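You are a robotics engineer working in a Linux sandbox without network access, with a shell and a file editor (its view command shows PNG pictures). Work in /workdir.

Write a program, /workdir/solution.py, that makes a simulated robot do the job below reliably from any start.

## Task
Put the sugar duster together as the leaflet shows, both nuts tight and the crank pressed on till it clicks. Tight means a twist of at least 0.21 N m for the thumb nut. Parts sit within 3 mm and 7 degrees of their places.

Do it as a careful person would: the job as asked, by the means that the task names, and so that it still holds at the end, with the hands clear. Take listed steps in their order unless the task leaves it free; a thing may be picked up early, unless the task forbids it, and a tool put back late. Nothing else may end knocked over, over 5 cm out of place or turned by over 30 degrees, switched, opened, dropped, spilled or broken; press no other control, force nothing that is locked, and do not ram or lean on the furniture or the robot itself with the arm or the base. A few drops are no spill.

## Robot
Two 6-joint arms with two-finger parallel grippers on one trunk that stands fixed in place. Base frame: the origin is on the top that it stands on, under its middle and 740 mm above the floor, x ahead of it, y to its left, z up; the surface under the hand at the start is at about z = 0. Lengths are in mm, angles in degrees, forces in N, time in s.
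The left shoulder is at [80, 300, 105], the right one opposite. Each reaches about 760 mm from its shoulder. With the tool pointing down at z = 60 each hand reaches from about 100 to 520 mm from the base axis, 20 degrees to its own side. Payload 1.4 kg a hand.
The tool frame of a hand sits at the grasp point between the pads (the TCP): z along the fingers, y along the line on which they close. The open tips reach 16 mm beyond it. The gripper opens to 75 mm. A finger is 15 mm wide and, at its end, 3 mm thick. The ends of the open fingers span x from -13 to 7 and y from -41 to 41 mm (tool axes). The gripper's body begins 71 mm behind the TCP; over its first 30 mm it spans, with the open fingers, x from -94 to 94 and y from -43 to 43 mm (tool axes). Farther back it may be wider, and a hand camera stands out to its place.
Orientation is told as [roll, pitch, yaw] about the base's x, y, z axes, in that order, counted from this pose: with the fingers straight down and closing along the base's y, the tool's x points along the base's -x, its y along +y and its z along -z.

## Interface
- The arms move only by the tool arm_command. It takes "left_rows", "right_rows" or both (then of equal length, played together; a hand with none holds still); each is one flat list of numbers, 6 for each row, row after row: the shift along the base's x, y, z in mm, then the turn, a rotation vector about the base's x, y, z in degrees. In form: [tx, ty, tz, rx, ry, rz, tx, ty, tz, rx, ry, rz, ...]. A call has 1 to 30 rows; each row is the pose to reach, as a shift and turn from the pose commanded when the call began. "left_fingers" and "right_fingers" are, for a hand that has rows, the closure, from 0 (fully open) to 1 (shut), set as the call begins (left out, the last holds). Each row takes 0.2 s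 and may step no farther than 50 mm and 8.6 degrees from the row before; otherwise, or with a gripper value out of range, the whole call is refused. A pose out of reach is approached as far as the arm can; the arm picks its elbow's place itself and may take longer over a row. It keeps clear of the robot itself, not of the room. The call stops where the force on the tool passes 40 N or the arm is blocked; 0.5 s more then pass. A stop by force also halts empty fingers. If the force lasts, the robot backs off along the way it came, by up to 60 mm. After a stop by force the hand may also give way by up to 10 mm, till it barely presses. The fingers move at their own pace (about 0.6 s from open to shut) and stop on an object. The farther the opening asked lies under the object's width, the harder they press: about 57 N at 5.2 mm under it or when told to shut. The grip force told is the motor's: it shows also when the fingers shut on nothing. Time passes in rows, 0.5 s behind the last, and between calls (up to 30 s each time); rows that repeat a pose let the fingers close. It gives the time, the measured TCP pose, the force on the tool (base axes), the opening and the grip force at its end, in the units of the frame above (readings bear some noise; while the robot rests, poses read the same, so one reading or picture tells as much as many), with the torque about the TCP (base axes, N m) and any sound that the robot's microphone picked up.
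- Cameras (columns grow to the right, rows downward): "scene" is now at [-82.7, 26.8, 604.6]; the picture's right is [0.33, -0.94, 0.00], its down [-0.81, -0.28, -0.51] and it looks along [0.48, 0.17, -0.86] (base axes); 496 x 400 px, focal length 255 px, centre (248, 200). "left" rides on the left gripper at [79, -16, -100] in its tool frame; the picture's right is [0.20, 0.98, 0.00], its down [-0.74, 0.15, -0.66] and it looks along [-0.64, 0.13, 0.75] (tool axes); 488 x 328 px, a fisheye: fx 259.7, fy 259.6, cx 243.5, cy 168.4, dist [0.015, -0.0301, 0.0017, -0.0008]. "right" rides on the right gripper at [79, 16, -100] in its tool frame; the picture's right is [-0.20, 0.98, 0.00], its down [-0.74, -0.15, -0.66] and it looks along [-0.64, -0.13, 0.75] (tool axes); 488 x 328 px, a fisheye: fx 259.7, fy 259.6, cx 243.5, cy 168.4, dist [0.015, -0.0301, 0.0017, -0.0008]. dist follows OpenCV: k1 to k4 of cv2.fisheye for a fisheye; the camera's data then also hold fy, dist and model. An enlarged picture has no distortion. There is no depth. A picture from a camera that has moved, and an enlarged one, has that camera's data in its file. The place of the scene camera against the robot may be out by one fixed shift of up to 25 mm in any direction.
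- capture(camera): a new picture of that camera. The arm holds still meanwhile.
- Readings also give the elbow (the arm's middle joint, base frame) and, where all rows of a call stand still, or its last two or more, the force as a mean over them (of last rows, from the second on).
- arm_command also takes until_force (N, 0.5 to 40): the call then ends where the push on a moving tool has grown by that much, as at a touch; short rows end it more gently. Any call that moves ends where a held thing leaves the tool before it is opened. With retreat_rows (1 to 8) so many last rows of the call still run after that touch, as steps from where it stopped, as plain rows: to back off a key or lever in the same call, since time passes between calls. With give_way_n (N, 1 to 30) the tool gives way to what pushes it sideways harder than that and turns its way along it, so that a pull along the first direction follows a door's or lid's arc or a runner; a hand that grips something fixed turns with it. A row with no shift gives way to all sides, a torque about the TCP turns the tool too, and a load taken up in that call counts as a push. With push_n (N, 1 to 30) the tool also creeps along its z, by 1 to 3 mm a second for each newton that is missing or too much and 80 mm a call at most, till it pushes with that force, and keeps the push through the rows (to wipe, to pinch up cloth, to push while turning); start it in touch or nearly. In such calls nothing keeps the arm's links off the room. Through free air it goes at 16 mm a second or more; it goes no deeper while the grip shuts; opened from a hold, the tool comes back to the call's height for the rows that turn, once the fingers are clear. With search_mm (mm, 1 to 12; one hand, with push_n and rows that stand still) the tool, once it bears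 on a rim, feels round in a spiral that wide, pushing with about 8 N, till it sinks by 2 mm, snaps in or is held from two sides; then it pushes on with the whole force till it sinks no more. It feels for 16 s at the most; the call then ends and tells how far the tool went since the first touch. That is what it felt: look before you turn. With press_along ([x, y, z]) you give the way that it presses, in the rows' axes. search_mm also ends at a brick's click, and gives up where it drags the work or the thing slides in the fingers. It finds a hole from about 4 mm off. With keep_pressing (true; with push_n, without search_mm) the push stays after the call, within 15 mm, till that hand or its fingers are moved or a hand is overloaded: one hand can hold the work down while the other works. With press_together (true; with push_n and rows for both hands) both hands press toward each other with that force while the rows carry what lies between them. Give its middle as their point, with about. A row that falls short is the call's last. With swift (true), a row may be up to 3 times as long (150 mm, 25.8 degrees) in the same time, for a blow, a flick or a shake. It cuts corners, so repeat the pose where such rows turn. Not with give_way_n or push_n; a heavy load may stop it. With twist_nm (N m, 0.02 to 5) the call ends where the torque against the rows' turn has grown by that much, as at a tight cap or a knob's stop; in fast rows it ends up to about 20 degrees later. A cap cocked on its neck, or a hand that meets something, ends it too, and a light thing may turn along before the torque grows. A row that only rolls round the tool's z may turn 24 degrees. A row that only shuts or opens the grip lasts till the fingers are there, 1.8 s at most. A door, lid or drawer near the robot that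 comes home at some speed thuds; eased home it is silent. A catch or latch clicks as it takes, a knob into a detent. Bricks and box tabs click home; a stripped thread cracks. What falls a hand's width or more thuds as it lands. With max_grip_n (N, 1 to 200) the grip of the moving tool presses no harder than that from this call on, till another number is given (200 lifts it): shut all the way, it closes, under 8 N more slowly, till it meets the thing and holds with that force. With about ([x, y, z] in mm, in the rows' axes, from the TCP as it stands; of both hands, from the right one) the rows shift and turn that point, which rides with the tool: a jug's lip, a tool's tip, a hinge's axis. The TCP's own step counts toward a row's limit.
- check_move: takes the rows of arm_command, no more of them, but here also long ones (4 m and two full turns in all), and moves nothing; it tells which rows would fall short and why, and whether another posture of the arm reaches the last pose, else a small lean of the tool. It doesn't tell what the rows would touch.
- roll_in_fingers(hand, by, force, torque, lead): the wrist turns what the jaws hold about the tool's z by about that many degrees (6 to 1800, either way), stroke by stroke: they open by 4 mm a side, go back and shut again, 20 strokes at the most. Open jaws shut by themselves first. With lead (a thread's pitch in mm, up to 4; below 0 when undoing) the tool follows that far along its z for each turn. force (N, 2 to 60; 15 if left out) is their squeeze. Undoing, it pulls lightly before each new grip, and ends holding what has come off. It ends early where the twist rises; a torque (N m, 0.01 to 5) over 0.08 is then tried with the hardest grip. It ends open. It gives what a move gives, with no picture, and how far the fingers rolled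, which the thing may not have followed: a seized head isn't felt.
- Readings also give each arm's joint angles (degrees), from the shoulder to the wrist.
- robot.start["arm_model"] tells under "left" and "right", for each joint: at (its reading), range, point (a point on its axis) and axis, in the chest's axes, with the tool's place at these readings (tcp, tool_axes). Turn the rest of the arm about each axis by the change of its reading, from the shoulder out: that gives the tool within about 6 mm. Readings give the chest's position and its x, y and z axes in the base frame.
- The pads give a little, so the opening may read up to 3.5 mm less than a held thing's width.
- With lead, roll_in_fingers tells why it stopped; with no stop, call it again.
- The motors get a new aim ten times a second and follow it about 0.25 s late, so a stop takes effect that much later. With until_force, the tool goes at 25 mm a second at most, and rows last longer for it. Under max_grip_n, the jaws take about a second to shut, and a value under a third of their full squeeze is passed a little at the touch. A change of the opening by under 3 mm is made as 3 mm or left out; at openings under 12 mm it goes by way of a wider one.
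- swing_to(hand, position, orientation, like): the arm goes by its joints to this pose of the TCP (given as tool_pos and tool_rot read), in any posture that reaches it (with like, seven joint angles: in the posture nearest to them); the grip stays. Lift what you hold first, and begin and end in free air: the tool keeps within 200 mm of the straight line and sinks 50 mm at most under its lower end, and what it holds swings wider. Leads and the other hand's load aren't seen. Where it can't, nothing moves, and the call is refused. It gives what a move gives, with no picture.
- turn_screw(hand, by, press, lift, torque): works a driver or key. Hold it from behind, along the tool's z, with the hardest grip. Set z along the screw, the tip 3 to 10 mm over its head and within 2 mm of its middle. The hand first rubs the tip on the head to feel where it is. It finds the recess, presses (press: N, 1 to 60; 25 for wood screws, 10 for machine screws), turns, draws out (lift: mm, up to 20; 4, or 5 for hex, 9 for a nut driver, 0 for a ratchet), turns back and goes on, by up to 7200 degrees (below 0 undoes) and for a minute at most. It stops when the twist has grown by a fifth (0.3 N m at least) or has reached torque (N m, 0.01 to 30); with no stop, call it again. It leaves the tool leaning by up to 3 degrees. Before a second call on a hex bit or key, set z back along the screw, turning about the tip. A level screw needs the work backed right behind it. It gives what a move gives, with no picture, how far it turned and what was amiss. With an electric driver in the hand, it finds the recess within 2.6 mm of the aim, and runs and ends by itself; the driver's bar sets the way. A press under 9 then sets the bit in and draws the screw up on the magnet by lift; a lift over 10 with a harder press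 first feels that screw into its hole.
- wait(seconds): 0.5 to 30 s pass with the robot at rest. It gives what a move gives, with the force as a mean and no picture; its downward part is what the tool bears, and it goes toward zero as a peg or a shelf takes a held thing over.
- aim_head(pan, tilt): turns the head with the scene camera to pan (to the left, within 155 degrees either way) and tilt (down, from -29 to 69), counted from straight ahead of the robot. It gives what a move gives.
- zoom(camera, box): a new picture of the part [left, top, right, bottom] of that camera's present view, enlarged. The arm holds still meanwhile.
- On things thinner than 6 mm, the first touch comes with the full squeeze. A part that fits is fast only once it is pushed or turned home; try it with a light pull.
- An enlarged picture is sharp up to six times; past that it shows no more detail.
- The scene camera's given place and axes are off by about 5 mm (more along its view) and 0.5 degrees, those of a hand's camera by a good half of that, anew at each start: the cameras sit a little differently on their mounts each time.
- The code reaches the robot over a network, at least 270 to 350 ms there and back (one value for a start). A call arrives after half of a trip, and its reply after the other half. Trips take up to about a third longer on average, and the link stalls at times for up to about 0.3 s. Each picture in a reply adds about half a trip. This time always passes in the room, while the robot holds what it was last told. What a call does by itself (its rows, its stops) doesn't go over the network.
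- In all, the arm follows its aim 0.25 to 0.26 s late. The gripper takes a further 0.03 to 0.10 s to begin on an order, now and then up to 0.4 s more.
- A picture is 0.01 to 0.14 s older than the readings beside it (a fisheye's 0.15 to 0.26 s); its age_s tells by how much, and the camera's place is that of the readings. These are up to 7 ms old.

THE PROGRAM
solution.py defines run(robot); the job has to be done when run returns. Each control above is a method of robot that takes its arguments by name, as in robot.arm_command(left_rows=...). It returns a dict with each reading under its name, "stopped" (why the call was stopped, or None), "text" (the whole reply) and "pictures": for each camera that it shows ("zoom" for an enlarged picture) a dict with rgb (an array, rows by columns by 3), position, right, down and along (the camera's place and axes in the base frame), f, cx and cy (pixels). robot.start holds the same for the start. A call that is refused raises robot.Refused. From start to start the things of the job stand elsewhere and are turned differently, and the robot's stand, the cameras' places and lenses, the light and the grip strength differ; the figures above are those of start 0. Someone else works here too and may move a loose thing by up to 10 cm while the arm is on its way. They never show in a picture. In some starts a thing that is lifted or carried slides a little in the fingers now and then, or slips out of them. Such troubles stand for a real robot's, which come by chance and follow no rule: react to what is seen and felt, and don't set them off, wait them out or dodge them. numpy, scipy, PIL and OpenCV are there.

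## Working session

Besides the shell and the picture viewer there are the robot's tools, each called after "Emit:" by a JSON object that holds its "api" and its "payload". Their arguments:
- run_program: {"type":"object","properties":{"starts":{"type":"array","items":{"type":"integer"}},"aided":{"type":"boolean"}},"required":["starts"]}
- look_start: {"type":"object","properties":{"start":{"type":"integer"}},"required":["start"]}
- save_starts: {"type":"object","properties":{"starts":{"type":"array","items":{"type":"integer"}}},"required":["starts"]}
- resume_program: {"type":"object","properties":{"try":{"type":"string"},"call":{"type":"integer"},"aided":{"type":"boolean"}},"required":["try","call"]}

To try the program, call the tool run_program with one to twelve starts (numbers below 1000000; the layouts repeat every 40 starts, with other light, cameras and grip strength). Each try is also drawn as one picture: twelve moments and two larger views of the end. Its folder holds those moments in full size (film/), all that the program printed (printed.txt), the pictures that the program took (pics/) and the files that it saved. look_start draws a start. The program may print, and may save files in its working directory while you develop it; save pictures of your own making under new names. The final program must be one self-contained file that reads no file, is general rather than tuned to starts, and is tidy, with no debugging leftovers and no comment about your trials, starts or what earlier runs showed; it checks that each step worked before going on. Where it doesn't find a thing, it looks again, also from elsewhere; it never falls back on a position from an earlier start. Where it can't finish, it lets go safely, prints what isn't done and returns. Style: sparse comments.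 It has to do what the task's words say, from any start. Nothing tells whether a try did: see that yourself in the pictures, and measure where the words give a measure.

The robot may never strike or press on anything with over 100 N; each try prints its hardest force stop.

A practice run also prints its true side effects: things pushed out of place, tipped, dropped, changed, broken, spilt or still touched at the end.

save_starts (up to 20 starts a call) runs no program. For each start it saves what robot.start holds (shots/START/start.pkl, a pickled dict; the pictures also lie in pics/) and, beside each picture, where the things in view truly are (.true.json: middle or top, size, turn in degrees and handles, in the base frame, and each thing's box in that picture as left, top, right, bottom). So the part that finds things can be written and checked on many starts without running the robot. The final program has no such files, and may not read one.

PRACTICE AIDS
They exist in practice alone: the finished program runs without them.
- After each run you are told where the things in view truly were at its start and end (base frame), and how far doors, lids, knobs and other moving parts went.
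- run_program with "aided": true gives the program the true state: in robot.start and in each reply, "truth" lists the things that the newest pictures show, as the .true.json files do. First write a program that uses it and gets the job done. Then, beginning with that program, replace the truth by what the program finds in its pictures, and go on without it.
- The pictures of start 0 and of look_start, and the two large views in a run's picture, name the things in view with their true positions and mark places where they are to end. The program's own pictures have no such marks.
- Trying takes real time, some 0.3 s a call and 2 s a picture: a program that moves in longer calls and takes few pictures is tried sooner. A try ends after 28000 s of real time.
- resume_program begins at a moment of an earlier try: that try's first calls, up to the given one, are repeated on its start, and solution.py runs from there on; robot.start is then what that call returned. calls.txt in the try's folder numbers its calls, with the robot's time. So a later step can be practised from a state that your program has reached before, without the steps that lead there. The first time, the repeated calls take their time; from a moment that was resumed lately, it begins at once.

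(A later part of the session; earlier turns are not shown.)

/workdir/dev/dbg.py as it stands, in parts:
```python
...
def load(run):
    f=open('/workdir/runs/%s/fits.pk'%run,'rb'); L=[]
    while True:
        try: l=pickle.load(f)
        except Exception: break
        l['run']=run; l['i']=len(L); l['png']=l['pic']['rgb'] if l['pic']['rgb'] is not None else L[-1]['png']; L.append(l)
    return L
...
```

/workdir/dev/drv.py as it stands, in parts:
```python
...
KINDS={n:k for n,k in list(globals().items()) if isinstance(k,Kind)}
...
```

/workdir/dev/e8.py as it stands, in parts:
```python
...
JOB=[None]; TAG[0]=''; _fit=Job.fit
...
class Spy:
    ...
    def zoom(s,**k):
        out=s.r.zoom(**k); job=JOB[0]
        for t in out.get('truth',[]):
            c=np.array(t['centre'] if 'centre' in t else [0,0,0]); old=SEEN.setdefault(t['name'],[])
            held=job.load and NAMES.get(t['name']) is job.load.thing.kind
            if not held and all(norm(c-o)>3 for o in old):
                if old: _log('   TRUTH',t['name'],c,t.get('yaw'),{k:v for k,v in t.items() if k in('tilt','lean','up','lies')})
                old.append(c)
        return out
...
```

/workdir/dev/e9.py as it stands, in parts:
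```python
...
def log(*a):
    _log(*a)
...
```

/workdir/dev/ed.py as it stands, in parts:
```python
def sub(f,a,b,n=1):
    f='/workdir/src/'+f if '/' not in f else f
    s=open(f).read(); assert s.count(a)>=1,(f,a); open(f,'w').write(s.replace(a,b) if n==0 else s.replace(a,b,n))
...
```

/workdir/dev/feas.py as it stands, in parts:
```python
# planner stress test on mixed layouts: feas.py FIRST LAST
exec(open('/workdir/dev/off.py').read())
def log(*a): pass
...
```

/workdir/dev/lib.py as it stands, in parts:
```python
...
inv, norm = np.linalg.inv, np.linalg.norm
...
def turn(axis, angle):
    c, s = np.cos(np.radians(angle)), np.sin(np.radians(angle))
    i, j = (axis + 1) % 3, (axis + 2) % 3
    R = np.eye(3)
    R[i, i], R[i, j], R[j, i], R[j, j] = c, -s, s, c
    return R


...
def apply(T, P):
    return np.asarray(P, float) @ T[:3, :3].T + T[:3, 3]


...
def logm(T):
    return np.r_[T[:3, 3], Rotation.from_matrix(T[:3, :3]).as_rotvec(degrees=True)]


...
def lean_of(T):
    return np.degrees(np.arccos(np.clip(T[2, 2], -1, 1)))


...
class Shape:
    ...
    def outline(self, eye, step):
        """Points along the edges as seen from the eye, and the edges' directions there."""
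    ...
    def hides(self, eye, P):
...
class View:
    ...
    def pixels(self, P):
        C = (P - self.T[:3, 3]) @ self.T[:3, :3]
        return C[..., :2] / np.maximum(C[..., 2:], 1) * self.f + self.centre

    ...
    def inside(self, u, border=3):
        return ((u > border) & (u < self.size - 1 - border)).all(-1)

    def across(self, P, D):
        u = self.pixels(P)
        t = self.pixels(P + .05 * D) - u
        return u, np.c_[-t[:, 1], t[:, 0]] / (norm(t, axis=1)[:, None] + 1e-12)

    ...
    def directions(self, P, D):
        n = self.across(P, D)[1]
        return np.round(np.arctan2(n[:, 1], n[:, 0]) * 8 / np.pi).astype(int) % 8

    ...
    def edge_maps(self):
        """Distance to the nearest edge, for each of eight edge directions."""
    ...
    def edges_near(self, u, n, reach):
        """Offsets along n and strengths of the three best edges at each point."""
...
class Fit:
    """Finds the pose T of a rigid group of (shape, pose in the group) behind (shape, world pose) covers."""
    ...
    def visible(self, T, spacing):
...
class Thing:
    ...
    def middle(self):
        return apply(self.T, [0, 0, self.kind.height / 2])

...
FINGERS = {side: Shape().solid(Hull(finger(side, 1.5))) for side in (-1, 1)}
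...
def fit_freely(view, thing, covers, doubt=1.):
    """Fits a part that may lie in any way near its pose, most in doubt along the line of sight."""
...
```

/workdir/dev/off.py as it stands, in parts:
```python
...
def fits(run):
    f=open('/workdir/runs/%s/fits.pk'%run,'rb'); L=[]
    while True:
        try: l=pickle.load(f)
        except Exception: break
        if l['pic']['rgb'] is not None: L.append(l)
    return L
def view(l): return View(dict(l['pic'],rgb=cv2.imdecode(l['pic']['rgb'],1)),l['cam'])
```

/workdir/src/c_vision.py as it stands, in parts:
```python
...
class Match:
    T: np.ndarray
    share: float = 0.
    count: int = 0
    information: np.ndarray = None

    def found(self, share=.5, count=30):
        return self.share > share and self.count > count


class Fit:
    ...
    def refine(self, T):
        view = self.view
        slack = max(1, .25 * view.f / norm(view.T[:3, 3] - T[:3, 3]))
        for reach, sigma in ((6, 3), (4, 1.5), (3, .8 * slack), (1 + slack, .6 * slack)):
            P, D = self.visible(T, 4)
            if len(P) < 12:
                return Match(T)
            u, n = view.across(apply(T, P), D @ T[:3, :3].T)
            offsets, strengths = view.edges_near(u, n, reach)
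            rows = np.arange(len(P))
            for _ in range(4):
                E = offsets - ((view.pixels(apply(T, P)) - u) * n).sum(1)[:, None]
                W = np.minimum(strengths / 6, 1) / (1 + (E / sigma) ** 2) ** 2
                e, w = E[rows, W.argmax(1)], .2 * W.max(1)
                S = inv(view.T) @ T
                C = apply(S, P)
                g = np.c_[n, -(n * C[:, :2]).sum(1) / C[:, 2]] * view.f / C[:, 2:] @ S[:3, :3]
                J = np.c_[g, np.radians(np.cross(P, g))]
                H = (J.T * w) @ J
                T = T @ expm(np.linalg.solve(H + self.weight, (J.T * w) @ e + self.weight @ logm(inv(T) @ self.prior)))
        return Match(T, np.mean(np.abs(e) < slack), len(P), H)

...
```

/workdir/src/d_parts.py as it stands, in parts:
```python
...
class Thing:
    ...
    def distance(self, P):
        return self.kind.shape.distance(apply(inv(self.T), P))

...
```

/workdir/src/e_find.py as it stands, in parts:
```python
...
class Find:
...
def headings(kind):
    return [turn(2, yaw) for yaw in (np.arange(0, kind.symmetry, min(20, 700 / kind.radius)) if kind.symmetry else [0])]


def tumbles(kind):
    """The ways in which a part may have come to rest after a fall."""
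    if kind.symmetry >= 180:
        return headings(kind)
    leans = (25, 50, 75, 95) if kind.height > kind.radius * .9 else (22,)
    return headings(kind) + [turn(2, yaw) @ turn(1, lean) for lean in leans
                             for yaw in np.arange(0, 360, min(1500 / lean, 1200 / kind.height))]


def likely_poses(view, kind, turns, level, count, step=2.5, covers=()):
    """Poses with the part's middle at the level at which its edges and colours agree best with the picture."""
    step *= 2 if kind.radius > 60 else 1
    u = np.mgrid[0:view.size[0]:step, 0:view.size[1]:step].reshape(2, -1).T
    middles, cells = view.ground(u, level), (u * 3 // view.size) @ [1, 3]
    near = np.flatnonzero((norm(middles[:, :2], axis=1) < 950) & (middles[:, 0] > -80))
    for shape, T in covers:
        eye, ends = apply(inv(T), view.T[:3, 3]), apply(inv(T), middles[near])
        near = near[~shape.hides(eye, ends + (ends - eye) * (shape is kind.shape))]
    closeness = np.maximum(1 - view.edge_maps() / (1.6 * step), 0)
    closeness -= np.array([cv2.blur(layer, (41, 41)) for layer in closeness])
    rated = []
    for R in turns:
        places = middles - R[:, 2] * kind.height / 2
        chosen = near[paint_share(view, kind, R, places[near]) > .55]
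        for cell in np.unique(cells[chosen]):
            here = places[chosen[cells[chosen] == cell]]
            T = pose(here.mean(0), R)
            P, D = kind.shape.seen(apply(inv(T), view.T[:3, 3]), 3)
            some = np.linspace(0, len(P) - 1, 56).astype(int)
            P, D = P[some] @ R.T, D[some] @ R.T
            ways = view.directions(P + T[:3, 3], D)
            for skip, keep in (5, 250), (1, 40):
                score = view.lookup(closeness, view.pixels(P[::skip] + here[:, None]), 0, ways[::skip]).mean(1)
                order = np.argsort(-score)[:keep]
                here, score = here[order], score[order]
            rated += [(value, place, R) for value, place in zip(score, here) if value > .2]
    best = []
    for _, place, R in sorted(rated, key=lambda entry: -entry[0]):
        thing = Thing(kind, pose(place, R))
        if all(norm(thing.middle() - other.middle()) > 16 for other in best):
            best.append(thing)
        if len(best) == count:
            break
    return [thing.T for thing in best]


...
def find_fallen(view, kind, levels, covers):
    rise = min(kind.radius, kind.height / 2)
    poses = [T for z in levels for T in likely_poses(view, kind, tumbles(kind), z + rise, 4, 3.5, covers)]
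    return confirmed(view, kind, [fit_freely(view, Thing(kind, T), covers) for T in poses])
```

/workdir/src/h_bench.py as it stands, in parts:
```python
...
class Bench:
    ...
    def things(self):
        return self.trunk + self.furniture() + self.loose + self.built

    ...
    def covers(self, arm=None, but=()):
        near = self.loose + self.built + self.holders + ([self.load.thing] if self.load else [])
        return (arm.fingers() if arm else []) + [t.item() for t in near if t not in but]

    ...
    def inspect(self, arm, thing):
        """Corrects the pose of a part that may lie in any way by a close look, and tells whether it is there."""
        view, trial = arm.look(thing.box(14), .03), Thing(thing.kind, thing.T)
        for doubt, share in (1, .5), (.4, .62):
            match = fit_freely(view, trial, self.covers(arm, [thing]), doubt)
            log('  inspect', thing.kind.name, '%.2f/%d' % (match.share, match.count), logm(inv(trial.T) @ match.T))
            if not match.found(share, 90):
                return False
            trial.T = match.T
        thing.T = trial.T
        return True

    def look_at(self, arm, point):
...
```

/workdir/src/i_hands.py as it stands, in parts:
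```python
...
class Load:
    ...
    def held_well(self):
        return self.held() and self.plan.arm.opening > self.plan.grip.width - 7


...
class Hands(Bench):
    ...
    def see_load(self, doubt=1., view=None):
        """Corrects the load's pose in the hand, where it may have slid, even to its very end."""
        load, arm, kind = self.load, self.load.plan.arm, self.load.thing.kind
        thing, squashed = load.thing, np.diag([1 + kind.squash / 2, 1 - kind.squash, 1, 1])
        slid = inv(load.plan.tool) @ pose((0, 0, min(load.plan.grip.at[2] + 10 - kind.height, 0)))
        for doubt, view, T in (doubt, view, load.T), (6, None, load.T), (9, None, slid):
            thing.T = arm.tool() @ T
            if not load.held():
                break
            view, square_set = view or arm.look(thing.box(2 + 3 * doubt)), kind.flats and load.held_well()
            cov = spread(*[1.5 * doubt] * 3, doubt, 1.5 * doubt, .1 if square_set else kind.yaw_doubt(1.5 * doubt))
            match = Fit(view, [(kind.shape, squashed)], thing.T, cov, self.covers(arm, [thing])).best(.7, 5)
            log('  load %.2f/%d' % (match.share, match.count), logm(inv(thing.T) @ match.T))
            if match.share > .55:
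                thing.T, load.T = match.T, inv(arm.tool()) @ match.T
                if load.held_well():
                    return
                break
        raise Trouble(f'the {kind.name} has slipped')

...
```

```bash
cd /workdir; grep -n zoom runs/045_start4/calls.txt | awk '{print $1,$2,$3,$4,$5,$6,$7}' | sed -n '24,40p'; python3 - <<'E'
import cv2,glob,numpy as np
def mont(run,t0,n,out):
    import re
    fs=sorted(glob.glob(f'runs/{run}/pics/*_zoom.png'))[t0:t0+n]
    ims=[cv2.resize(cv2.imread(f),(400,300)) for f in fs]
    for im,f in zip(ims,fs): cv2.putText(im,f.split('/')[-1][:3],(5,20),0,.7,(0,255,255),2)
    while len(ims)%4: ims.append(ims[0]*0)
    cv2.imwrite(out,np.vstack([np.hstack(ims[i:i+4]) for i in range(0,len(ims),4)]))
mont('045_start4',25,12,'m1.png')
E
```

```text
54:54 166.7 s zoom   
62:62 179.9 s zoom   
72:72 211.3 s zoom   
74:74 214.2 s zoom   
77:77 224.3 s zoom   
78:78 233.5 s zoom   
79:79 234.8 s zoom   
83:83 248.9 s zoom   
86:86 262.9 s zoom   
87:87 263.7 s zoom   
92:92 279.5 s zoom   
94:94 282.6 s zoom   
97:97 292.9 s zoom   
98:98 302.8 s zoom   
99:99 304.0 s zoom   
103:103 318.0 s zoom   
106:106 331.9 s zoom   
```

View /workdir/m1.png

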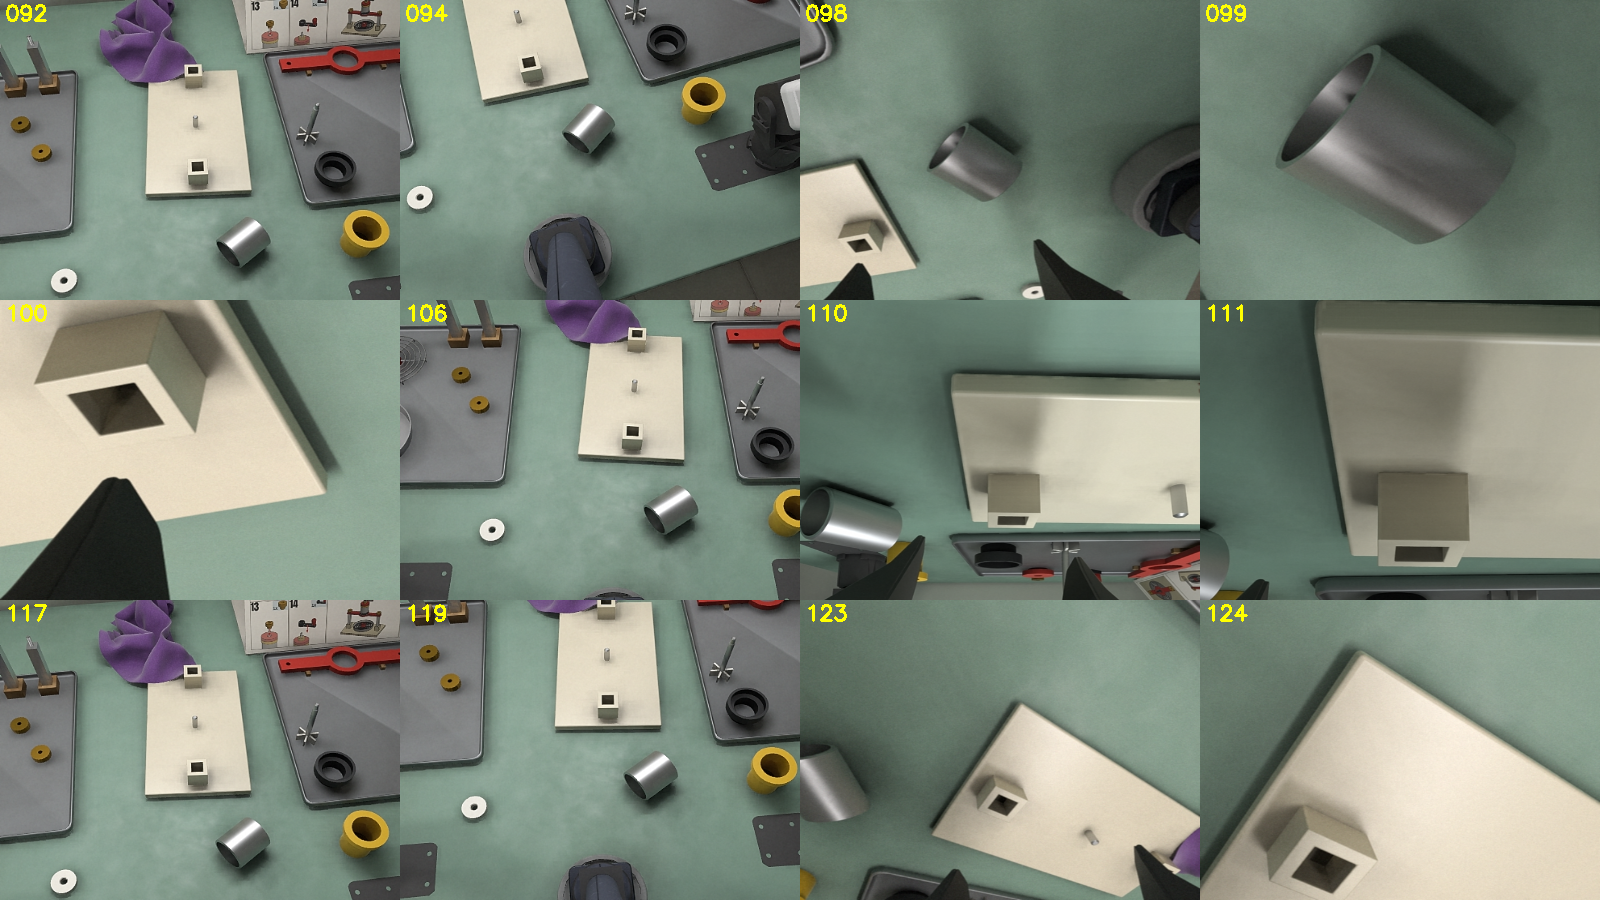

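```bash
cd /workdir; cat dev/off.py | head -60; sed -n 1,200p src/b_shape.py | grep -n "def \|class "; grep -n "class Thing" -A32 src/d_parts.py
```

```text
import sys,os,glob,pickle,time
os.makedirs('/tmp/off',exist_ok=True); os.chdir('/tmp/off')
exec(compile(open('/workdir/dev/lib.py').read(),'lib','exec')); exec(compile(open('/workdir/dev/drv.py').read(),'drv','exec'))
def log(*a): print(*a)
def state(run,k=0):
    fs=sorted(glob.glob('/workdir/runs/%s/ck_*.pkl'%run),key=lambda f:float(f.split('ck_')[1][:-4]))
    job=_rich(pickle.load(open(fs[k],'rb')),{}); job.views=[]; return job
def tilt_of(G): return np.degrees(np.arcsin(np.clip(-G[2,0],-1,1)))
def told(p): return p and '%s t%.0f o%.0f c%.1f'%(p.arm.hand[0],tilt_of(p.tool),p.opening,p.cost)
def why(job,thing,Ts,arm,opening,heights):
    kind=thing.kind; others=[t for t in job.things() if t is not thing]; grip=kind.grips[0]; out=[]
    for tilt in sorted(TILTS):
        best=(-99,'far')
        for T in Ts:
          for az in grip.azimuths:
            G=grip.tool(az,tilt); qs=[arm.joints(raised(T@G,h)) for h in heights]
            if min(arm.leeway(q) for q in qs)>3:
                g=clearances([np.vstack([balls(arm,q,opening) for q in qs]+[balls(arm,qs[0],grip.width)])],others)[0]
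                best=max(best,(g.min(),(['table']+[t.kind.name for t in others])[g.argmin()]))
        if best[1]!='far': out.append('%d:%.1f %s'%(tilt,*best))
    print(kind.name,arm.hand,'; '.join(out))
import json
from PIL import Image
def pic(path):
    d=json.load(open(path.replace('.png','.json'))); d['rgb']=np.array(Image.open(path).convert('RGB')); return d
def head(job,path):
    p=pic(path); return View(p,pose(job.head_shift+p['position'],axes(p['right'],p['down'],p['along'])))
def scatter(panels,out='/workdir/m1.png',cols=3,S=360):
    ims=[]
    for x,y,c,label in panels:
        im=np.full((S,S,3),255,np.uint8); x,y=np.array(x,float),np.array(y,float); c=np.zeros(len(x)) if c is None else (np.array(c,float)-min(c))/(np.ptp(c)+1e-9)
        for a,b,k in zip(x,y,c): cv2.circle(im,(int(20+(S-30)*(a-x.min())/np.ptp(x)),int(S-25-(S-45)*(b-y.min())/np.ptp(y))),2,(int(255*k),0,int(255*(1-k))),-1)
        cv2.putText(im,'%s x %.1f..%.1f y %.1f..%.1f'%(label,x.min(),x.max(),y.min(),y.max()),(2,12),0,.36,(0,0,0),1); cv2.rectangle(im,(0,0),(S-1,S-1),(0,0,0)); ims.append(im)
    while len(ims)%cols: ims.append(ims[0]*0)
    Image.fromarray(np.vstack([np.hstack(ims[i:i+cols]) for i in range(0,len(ims),cols)])).save(out)
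def fits(run):
    f=open('/workdir/runs/%s/fits.pk'%run,'rb'); L=[]
    while True:
        try: l=pickle.load(f)
        except Exception: break
        if l['pic']['rgb'] is not None: L.append(l)
    return L
def view(l): return View(dict(l['pic'],rgb=cv2.imdecode(l['pic']['rgb'],1)),l['cam'])
3:class Cylinder:
4:    def __init__(self, r, z0, z1, at=(0, 0)):
7:    def span(self, P, D):
14:    def distance(self, P):
20:class Hull:
21:    def __init__(self, corners):
25:    def span(self, P, D):
30:    def distance(self, P):
34:def corners(hx, hy, z, at=(0, 0), yaw=0):
38:def square(half, z):
43:def block(hx, hy, z0, z1, at=(0, 0), yaw=0):
47:class Shape:
50:    def __init__(self, solids=()):
53:    def solid(self, body, hole=None):
57:    def tube(self, r, z0, z1, bore=0, at=(0, 0)):
60:    def lathe(self, *profile, at=(0, 0), smooth=False):
66:    def wire(self, r, z, half):
70:    def loop(self, points):
74:    def box(self, hx, hy, z0, z1, at=(0, 0), yaw=0, bore=0):
82:    def outline(self, eye, step):
103:    def hides(self, eye, P):
117:    def seen(self, eye, step):
122:    def distance(self, P):
37:class Thing:
38-    kind: Kind
39-    T: np.ndarray
40-
41-    def item(self):
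42-        return self.kind.shape, self.T
43-
44-    def middle(self):
45-        return apply(self.T, [0, 0, self.kind.height / 2])
46-
47-    def tumbled(self):
48-        return lean_of(self.T) > 6
49-
50-    def distance(self, P):
51-        return self.kind.shape.distance(apply(inv(self.T), P))
52-
53-    def box(self, border=0):
54-        r = self.kind.radius + border
55-        t = np.radians(np.arange(0, 360, 45))
56-        return apply(self.T, [(r * np.cos(a), r * np.sin(a), z) for a in t for z in (0, self.kind.height)])
57-
58-
59-SPAN = 98
60-
61-
62-def base_shape():
63-    shape = Shape().solid(block(124.7, 74.65, 0, 13.4)).loop(corners(124.7, 74.65, 13.4))
64-    shape.tube(4, 14, 38).lathe((4, 14), (4, 37), (3, 38))
65-    for x in (-SPAN, SPAN):
66-        shape.box(13.85, 13.85, 14, 44, (x, 0), bore=8.3)
67-    return shape
68-
69-
```

```bash
cd /workdir; cat > /tmp/t1.py <<'E'
exec(open('/workdir/dev/off.py').read())
from multiprocessing import Pool
SH={n:k.shape for n,k in KINDS.items()}; SH.update({'F%d'%k:s for k,s in FINGERS.items()})
def one(s):
    out=[]
    f=open('/workdir/runs/045_start%d/fits.pk'%s,'rb'); last=None
    while True:
        try: l=pickle.load(f)
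        except Exception: break
        if l['pic']['rgb'] is not None: last=l; v=None
        if l['pic']['f']<650 or l['share']<.5 or l['count']<90 or l['cov'][3,3]<10 or l['cov'][3,3]>14 or len(l['group'])>1: continue
        v=v or view(last)
        ft=Fit(v,[(SH[n],S) for n,S in l['group']],l['prior'],l['cov'],[(SH[n],S) for n,S in l['covers'] if n in SH])
        T=l['T']; P,D=ft.visible(T,4); slack=max(1,.25*v.f/norm(v.T[:3,3]-T[:3,3]))
        u,n=v.across(apply(T,P),D@T[:3,:3].T); o,st=v.edges_near(u,n,1+slack); st=np.where(np.abs(o)<slack*1.3,st,0).max(1)
        out.append('%d t%.0f %s %s lean %.0f share %.2f/%d  >2 %.2f >3 %.2f >5 %.2f'%(s,l['t'],l['group'][0][0],T[:3,3].round(),lean_of(T),l['share'],l['count'],(st>2).mean(),(st>3).mean(),(st>5).mean()))
    return out
for o in Pool(8).map(one,[1,3,4,6,8,10,11,16]): print('\n'.join(o))
E
time python3 /tmp/t1.py
```

```text
1 t224 COLUMN [156.  -5.   9.] lean 91 share 0.91/340  >2 0.91 >3 0.85 >5 0.74
1 t272 COLUMN [157.  -3.   9.] lean 90 share 0.91/514  >2 0.90 >3 0.84 >5 0.69
3 t268 PADDLE [121.  36.  19.] lean 81 share 0.57/389  >2 0.51 >3 0.49 >5 0.46
3 t343 PADDLE [429.  51.  43.] lean 51 share 0.53/318  >2 0.46 >3 0.45 >5 0.45
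3 t387 PADDLE [240. -45.  37.] lean 90 share 0.51/338  >2 0.49 >3 0.49 >5 0.49
3 t589 PADDLE [319. -60.  19.] lean 51 share 0.57/208  >2 0.56 >3 0.56 >5 0.56
4 t224 TUBE [141. -77.  21.] lean 89 share 0.61/416  >2 0.65 >3 0.59 >5 0.46
4 t224 TUBE [254.  -1.  20.] lean 49 share 0.73/395  >2 0.45 >3 0.41 >5 0.41
4 t292 TUBE [255.  17.  57.] lean 100 share 0.52/253  >2 0.47 >3 0.46 >5 0.43
4 t292 TUBE [259.  17.  33.] lean 100 share 0.69/443  >2 0.44 >3 0.42 >5 0.41
4 t358 TUBE [412. 162.  52.] lean 77 share 0.71/465  >2 0.72 >3 0.71 >5 0.71
6 t264 CUP [ 200. -143.   24.] lean 82 share 0.96/448  >2 0.97 >3 0.97 >5 0.96
6 t299 CUP [ 196. -142.   25.] lean 81 share 0.99/358  >2 0.99 >3 0.96 >5 0.92
8 t245 BUSH [147.   2.  26.] lean 15 share 0.56/238  >2 0.49 >3 0.38 >5 0.27
8 t245 BUSH [146.  -1.  33.] lean 20 share 0.59/268  >2 0.53 >3 0.39 >5 0.17
8 t300 BUSH [137.  30.  39.] lean 28 share 0.55/250  >2 0.48 >3 0.34 >5 0.16
8 t417 BUSH [154.  23.  11.] lean 16 share 0.53/221  >2 0.50 >3 0.38 >5 0.32
8 t417 BUSH [152.  22.  13.] lean 29 share 0.55/186  >2 0.48 >3 0.32 >5 0.24
10 t230 COLUMN [146.  17.  10.] lean 91 share 0.89/227  >2 0.88 >3 0.87 >5 0.87
10 t274 COLUMN [145.  22.   9.] lean 90 share 0.88/519  >2 0.89 >3 0.78 >5 0.60
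11 t247 PADDLE [140. 133.  11.] lean 100 share 0.90/316  >2 0.89 >3 0.88 >5 0.87

real	0m0.780s
user	0m0.955s
sys	0m0.188s
```

```bash
cd /workdir; cat dev/ed.py; python3 - <<'E'
exec(open('dev/ed.py').read())
sub('src/c_vision.py','''    information: np.ndarray = None
''','''    information: np.ndarray = None
    firm: float = 0.  # the share that lies on strong edges
''')
sub('src/c_vision.py','''        return Match(T, np.mean(np.abs(e) < slack), len(P), H)''','''        met = np.abs(e) < slack
        return Match(T, met.mean(), len(P), H, np.mean(met & (strengths[rows, W.argmax(1)] > 2.5)))''')
sub('src/h_bench.py','''        for doubt, share in (1, .5), (.4, .62):
            match = fit_freely(view, trial, self.covers(arm, [thing]), doubt)
            log('  inspect', thing.kind.name, '%.2f/%d' % (match.share, match.count), logm(inv(trial.T) @ match.T))
            if not match.found(share, 90):
                return False
            trial.T = match.T
        thing.T = trial.T
        return True
''','''        for doubt, firm in (1, .42), (.4, .56):
            match = fit_freely(view, trial, self.covers(arm, [thing]), doubt)
            log('  inspect', thing.kind.name, '%.2f %.2f/%d' % (match.firm, match.share, match.count), logm(inv(trial.T) @ match.T))
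            if match.firm < firm or match.count < 90:
                return False
            trial.T = match.T
        P = apply(trial.T, thing.kind.shape.outline(np.array([0, 0, 999]), 4)[0])
        if abs(min(P[:, 2].min(), *(t.distance(P).min() for t in self.things() if t is not thing))) > 12:
            return False
        thing.T = trial.T
        return True
''')
sub('src/i_hands.py','''        for doubt, view, T in (doubt, view, load.T), (6, None, load.T), (9, None, slid):
''','''        guesses = [(doubt, view, load.T), (6, None, load.T), (9, None, slid)]
        for doubt, view, T in guesses if load.held_well() else guesses[::-1]:
''')
E
sed -n 40,80p src/d_parts.py | head -5; grep -n "def bush_shape" -A6 src/d_parts.py; grep -n "def paddle_shape" -A12 src/d_parts.py; grep -n "def tube_shape" -A4 src/d_parts.py
python3 - <<'E'
import cv2,glob,numpy as np,os
os.chdir('/workdir')
ims=[]
for run,a in (('045_start8',26),('045_start3',26)):
    fs=sorted(glob.glob(f'runs/{run}/pics/*_zoom.png'))
    k=[i for i,f in enumerate(fs) if int(f.split('/')[-1][:3])>=(92 if run[-1]=='8' else 96)][0]
    for f in fs[k:k+8]:
        im=cv2.resize(cv2.imread(f),(400,300)); cv2.putText(im,f.split('/')[-1][:3],(5,20),0,.7,(0,255,255),2); ims.append(im)
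cv2.imwrite('m1.png',np.vstack([np.hstack(ims[i:i+4]) for i in range(0,len(ims),4)]))
E
```

```text
def sub(f,a,b,n=1):
    f='/workdir/src/'+f if '/' not in f else f
    s=open(f).read(); assert s.count(a)>=1,(f,a); open(f,'w').write(s.replace(a,b) if n==0 else s.replace(a,b,n))
def between(f,a,b,new):
    f='/workdir/src/'+f if '/' not in f else f
    s=open(f).read(); i=s.index(a); j=s.index(b,i+1) if b else len(s); open(f,'w').write(s[:i]+new+s[j:])

    def item(self):
        return self.kind.shape, self.T

    def middle(self):
131:def bush_shape():
132-    return Shape().tube(7, .8, 10, 4.3).tube(12, 10, 20, 4.3).lathe((7, .8), (7, 10), (12, 10), (12, 20), (4.3, 20))
133-
134-
135-def crank_shape(knob=(45.8, 0)):
136-    return (Shape().tube(11, 0, 15.2).tube(9, 15, 17.1).lathe((11, 0), (11, 15.2), (9.1, 17.1))
137-            .box(21.6, 5.75, 0, 7.5, (30.6, 0)).loop(corners(21.6, 5.75, 0, (30.6, 0)))
118:def paddle_shape(r=17, fin=14.2, half=1.3, shaft=4, shoulder=78, tip=3):
119-    shape = Shape().tube(shaft, 0, shoulder).tube(tip, shoulder, 89)
120-    shape.lathe((shaft, fin), (shaft, shoulder), (tip, shoulder), (tip, 87.8), (1.8, 89))
121-    for yaw in range(0, 360, 60):
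122-        shape.box((r - 4) / 2, half, 0, fin, ((r + 4) / 2, 0), yaw)
123-    return shape
124-
125-
126-def lid_shape():
127-    return (Shape().tube(17.3, 1, 6, 7.4).tube(27, 6, 16, 7.4)
128-            .lathe((17.3, 1), (17.3, 6), (27, 6), (27, 16), (7.4, 16)))
129-
130-
109:def tube_shape():
110-    return Shape().tube(24, 1, 52, 21).lathe((24, 1), (24, 52), (21, 52), (21, 0))
111-
112-
113-def cup_shape(bore=17.7, body=20.5, under=46, low=1):
```

View /workdir/m1.png

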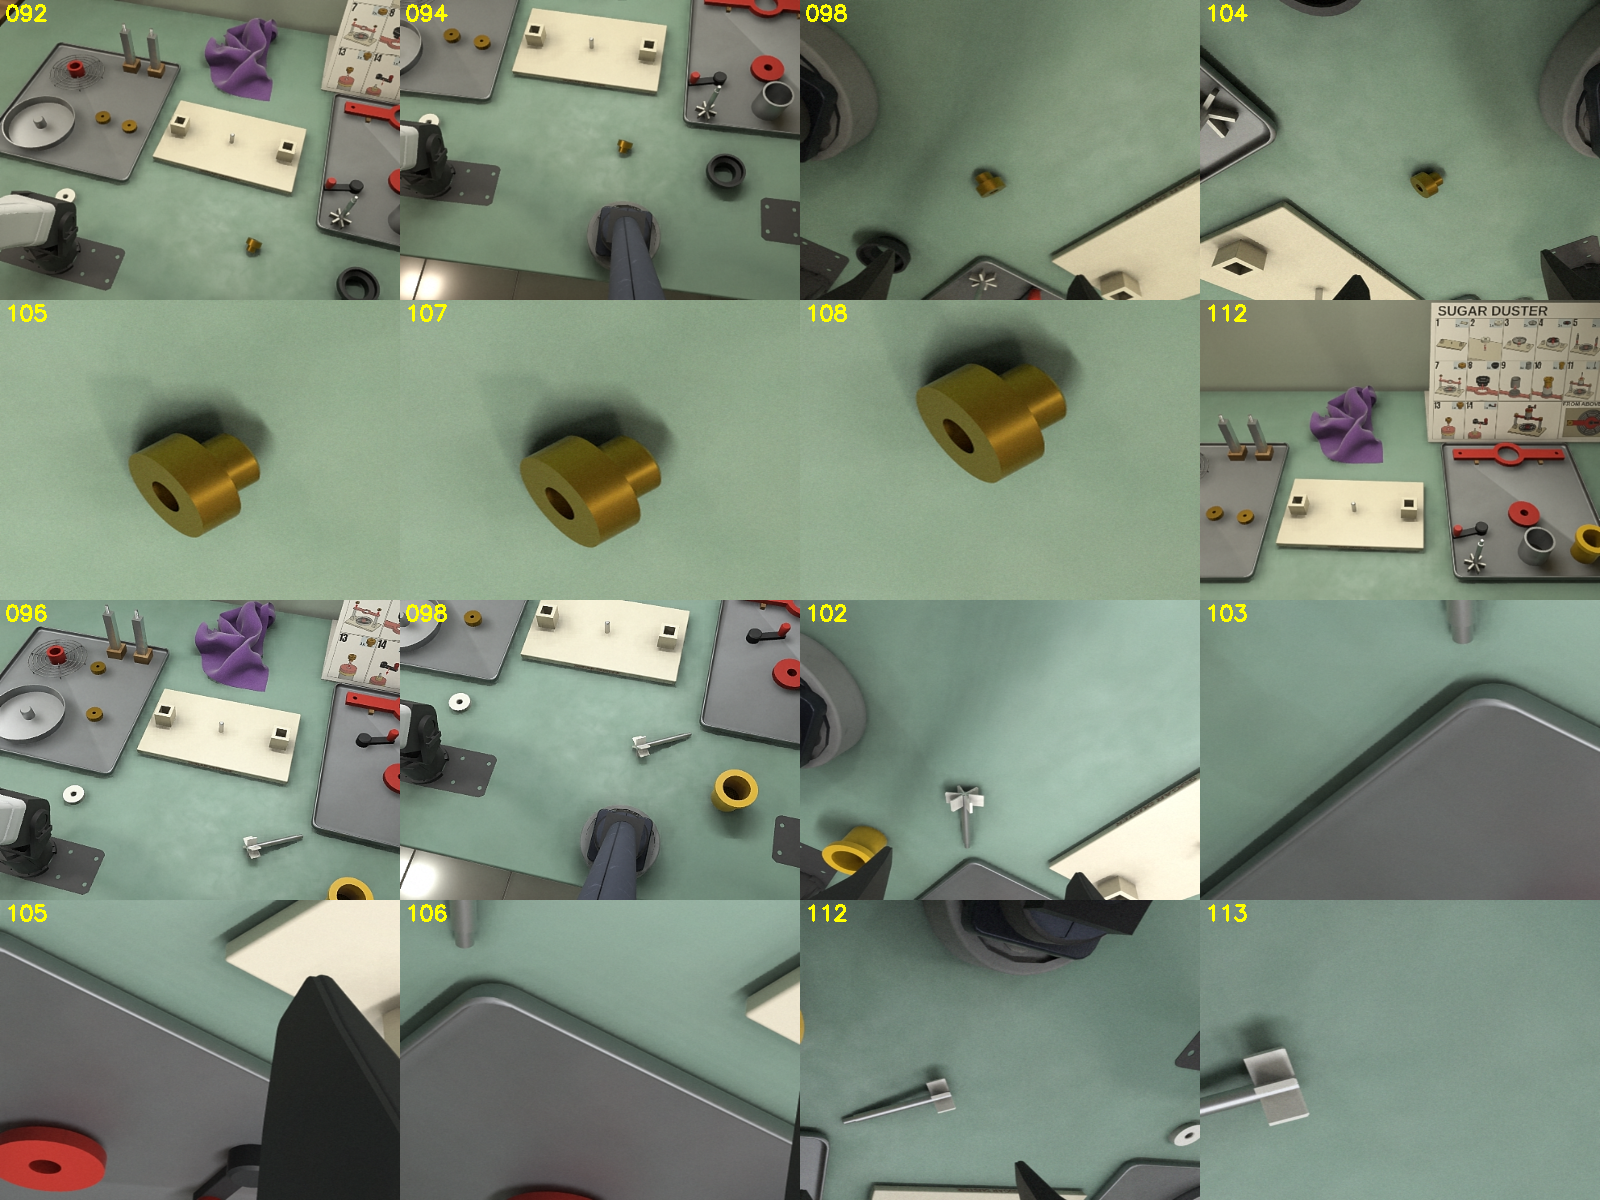

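```bash
cd /workdir; python3 - <<'E'
exec(open('dev/ed.py').read())
sub('src/e_find.py','''    for shape, T in covers:
        eye, ends = apply(inv(T), view.T[:3, 3]), apply(inv(T), middles[near])
        near = near[~shape.hides(eye, ends + (ends - eye) * (shape is kind.shape))]
    closeness = np.maximum(1 - view.edge_maps() / (1.6 * step), 0)
    closeness -= np.array([cv2.blur(layer, (41, 41)) for layer in closeness])
''','''    closeness = np.maximum(1 - view.edge_maps() / (1.6 * step), 0)
    closeness -= np.array([cv2.blur(layer, (41, 41)) for layer in closeness])
    for shape, T in covers:
        eye, ends = apply(inv(T), view.T[:3, 3]), apply(inv(T), middles[near])
        near = near[~shape.hides(eye, ends + (ends - eye) * (shape is kind.shape))]
        P, D = shape.outline(eye, 4)
        for (x, y), way in zip(view.pixels(apply(T, P)), view.directions(apply(T, P), D @ T[:3, :3].T)):
            if view.inside(np.array([x, y]), 0):
                closeness[np.arange(way - 1, way + 2) % 8, max(int(y) - 8, 0):int(y) + 9, max(int(x) - 8, 0):int(x) + 9] = 0
''')
sub('src/e_find.py','''        if all(norm(thing.middle() - other.middle()) > 16 for other in best):''','''        if all(norm(thing.middle() - other.middle()) > 16 or R[:, 2] @ other.T[:3, 2] < .87 for other in best):''')
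sub('src/e_find.py','z + rise, 4, 3.5, covers)]','z + rise, 6, 3.5, covers)]')
E
./build.sh dev/drv.py dev/e8.py; cat > /tmp/t2.py <<'E'
exec(open('/workdir/dev/off.py').read())
from multiprocessing import Pool
SH={n:k.shape for n,k in KINDS.items()}; SH.update({'F%d'%k:s for k,s in FINGERS.items()})
def log(*a): pass
def views(s):
    f=open('/workdir/runs/045_start%d/fits.pk'%s,'rb'); out=[]
    while True:
        try: l=pickle.load(f)
        except Exception: break
        if l['pic']['rgb'] is not None: last=l; new=True
        if new and l['cov'][3,3]>80 and l['pic']['f']<650: out.append((last,l)); new=False
    return out
def one(a):
    s,i=a; vs=views(s)
    if i>=len(vs): return ''
    last,l=vs[i]; t=time.process_time(); kind=KINDS[l['group'][0][0]]
    F=sorted(find_fallen(view(last),kind,[3,27],[(SH[n],S) for n,S in l['covers'] if n in SH]),key=Find.doubt)
    return '%d t%.0f %s %.0fs: '%(s,l['t'],kind.name,time.process_time()-t)+'; '.join('%s l%.0f %.2f/%d'%(f.thing.middle().round(),lean_of(f.thing.T),f.share,f.count) for f in F[:4])
print('\n'.join(Pool(os.cpu_count()).map(one,[(s,i) for s in (1,3,4,8,11) for i in range(3)],1)))
E
nproc; time python3 /tmp/t2.py
```

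```text
2
1 t224 column 17s: [153.  -8.  13.] l93 0.88/96; [126. -23.  38.] l52 0.69/157; [131. -18.  15.] l50 0.65/142; [144. -17.  36.] l97 0.66/131
1 t269 column 16s: [  93. -298.   40.] l90 0.86/56; [  68. -309.   39.] l96 0.60/58; [  45. -343.   40.] l96 0.54/46; [  77. -329.   38.] l92 0.52/54

3 t232 paddle 13s: [ 8. 11. 20.] l74 0.48/124; [152. -18.  20.] l61 0.47/150; [13. 27. 44.] l70 0.47/128
3 t268 paddle 15s: [105.  21.  51.] l81 0.56/185; [32. 32. 23.] l97 0.52/165; [33. 22. 44.] l97 0.50/163; [111.  26.  42.] l80 0.49/188
3 t294 paddle 13s: [145. -26.  44.] l93 0.57/82; [ 34. 236.  43.] l78 0.51/111; [150. -16.  20.] l78 0.49/108
4 t224 hopper tube 8s: [141. -76.  23.] l90 0.82/165; [141. -76.  21.] l91 0.74/165; [141. -77.  24.] l89 0.73/165
4 t263 hopper tube 6s: [ 580. -602.   25.] l66 0.72/57; [ -11. -282.   52.] l19 0.66/47; [ 556. -554.   29.] l71 0.54/61
4 t292 hopper tube 8s: [142. -78.  23.] l90 0.83/83; [261.  17.  29.] l100 0.69/190; [148. -65.  56.] l68 0.49/123
8 t224 bush 4s: [149.  35.  37.] l26 0.53/55
8 t245 bush 4s: [153.  19.  10.] l61 0.81/63; [149.  -0.  38.] l24 0.57/54; [154.  14.  12.] l26 0.55/49; [152.  16.  15.] l49 0.54/52
8 t260 bush 3s: [151.  18.  13.] l74 0.51/39
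11 t247 paddle 11s: [139. 133.  15.] l98 0.85/111; [128. 136.  40.] l97 0.56/124
11 t291 paddle 8s: [140. 132.  10.] l99 0.57/234
11 t318 paddle 8s: [139. 133.  12.] l100 0.82/194; [138. 133.  17.] l100 0.72/194
real	1m11.318s
user	2m14.650s
sys	0m0.271s
```

```bash
cd /workdir; python3 - <<'E'
exec(open('dev/ed.py').read())
sub('src/e_find.py','''    return headings(kind) + [turn(2, yaw) @ turn(1, lean) for lean in leans
''','''    rolled = turn(2, 0 if kind.flats else kind.symmetry / 2)
    return headings(kind) + [turn(2, yaw) @ turn(1, lean) @ rolled for lean in leans
''')
sub('dev/e8.py','''        out=s.r.zoom(**k); job=JOB[0]
''','''        if time.time()-T0>4700: raise KeyError('too long')
        out=s.r.zoom(**k); job=JOB[0]
''')
E
cat dev/stop.txt; ./build.sh dev/drv.py dev/e8.py; timeout 100 python3 dev/mock.py 040_start11 2>&1 | tail -5
```

```text
none
bush left cost 9.0 tilt 35 42 923.8999999999943
DONE bush
crank left cost 6.0 tilt 39 40 972.5999999999939
DONE crank
sends 398
```

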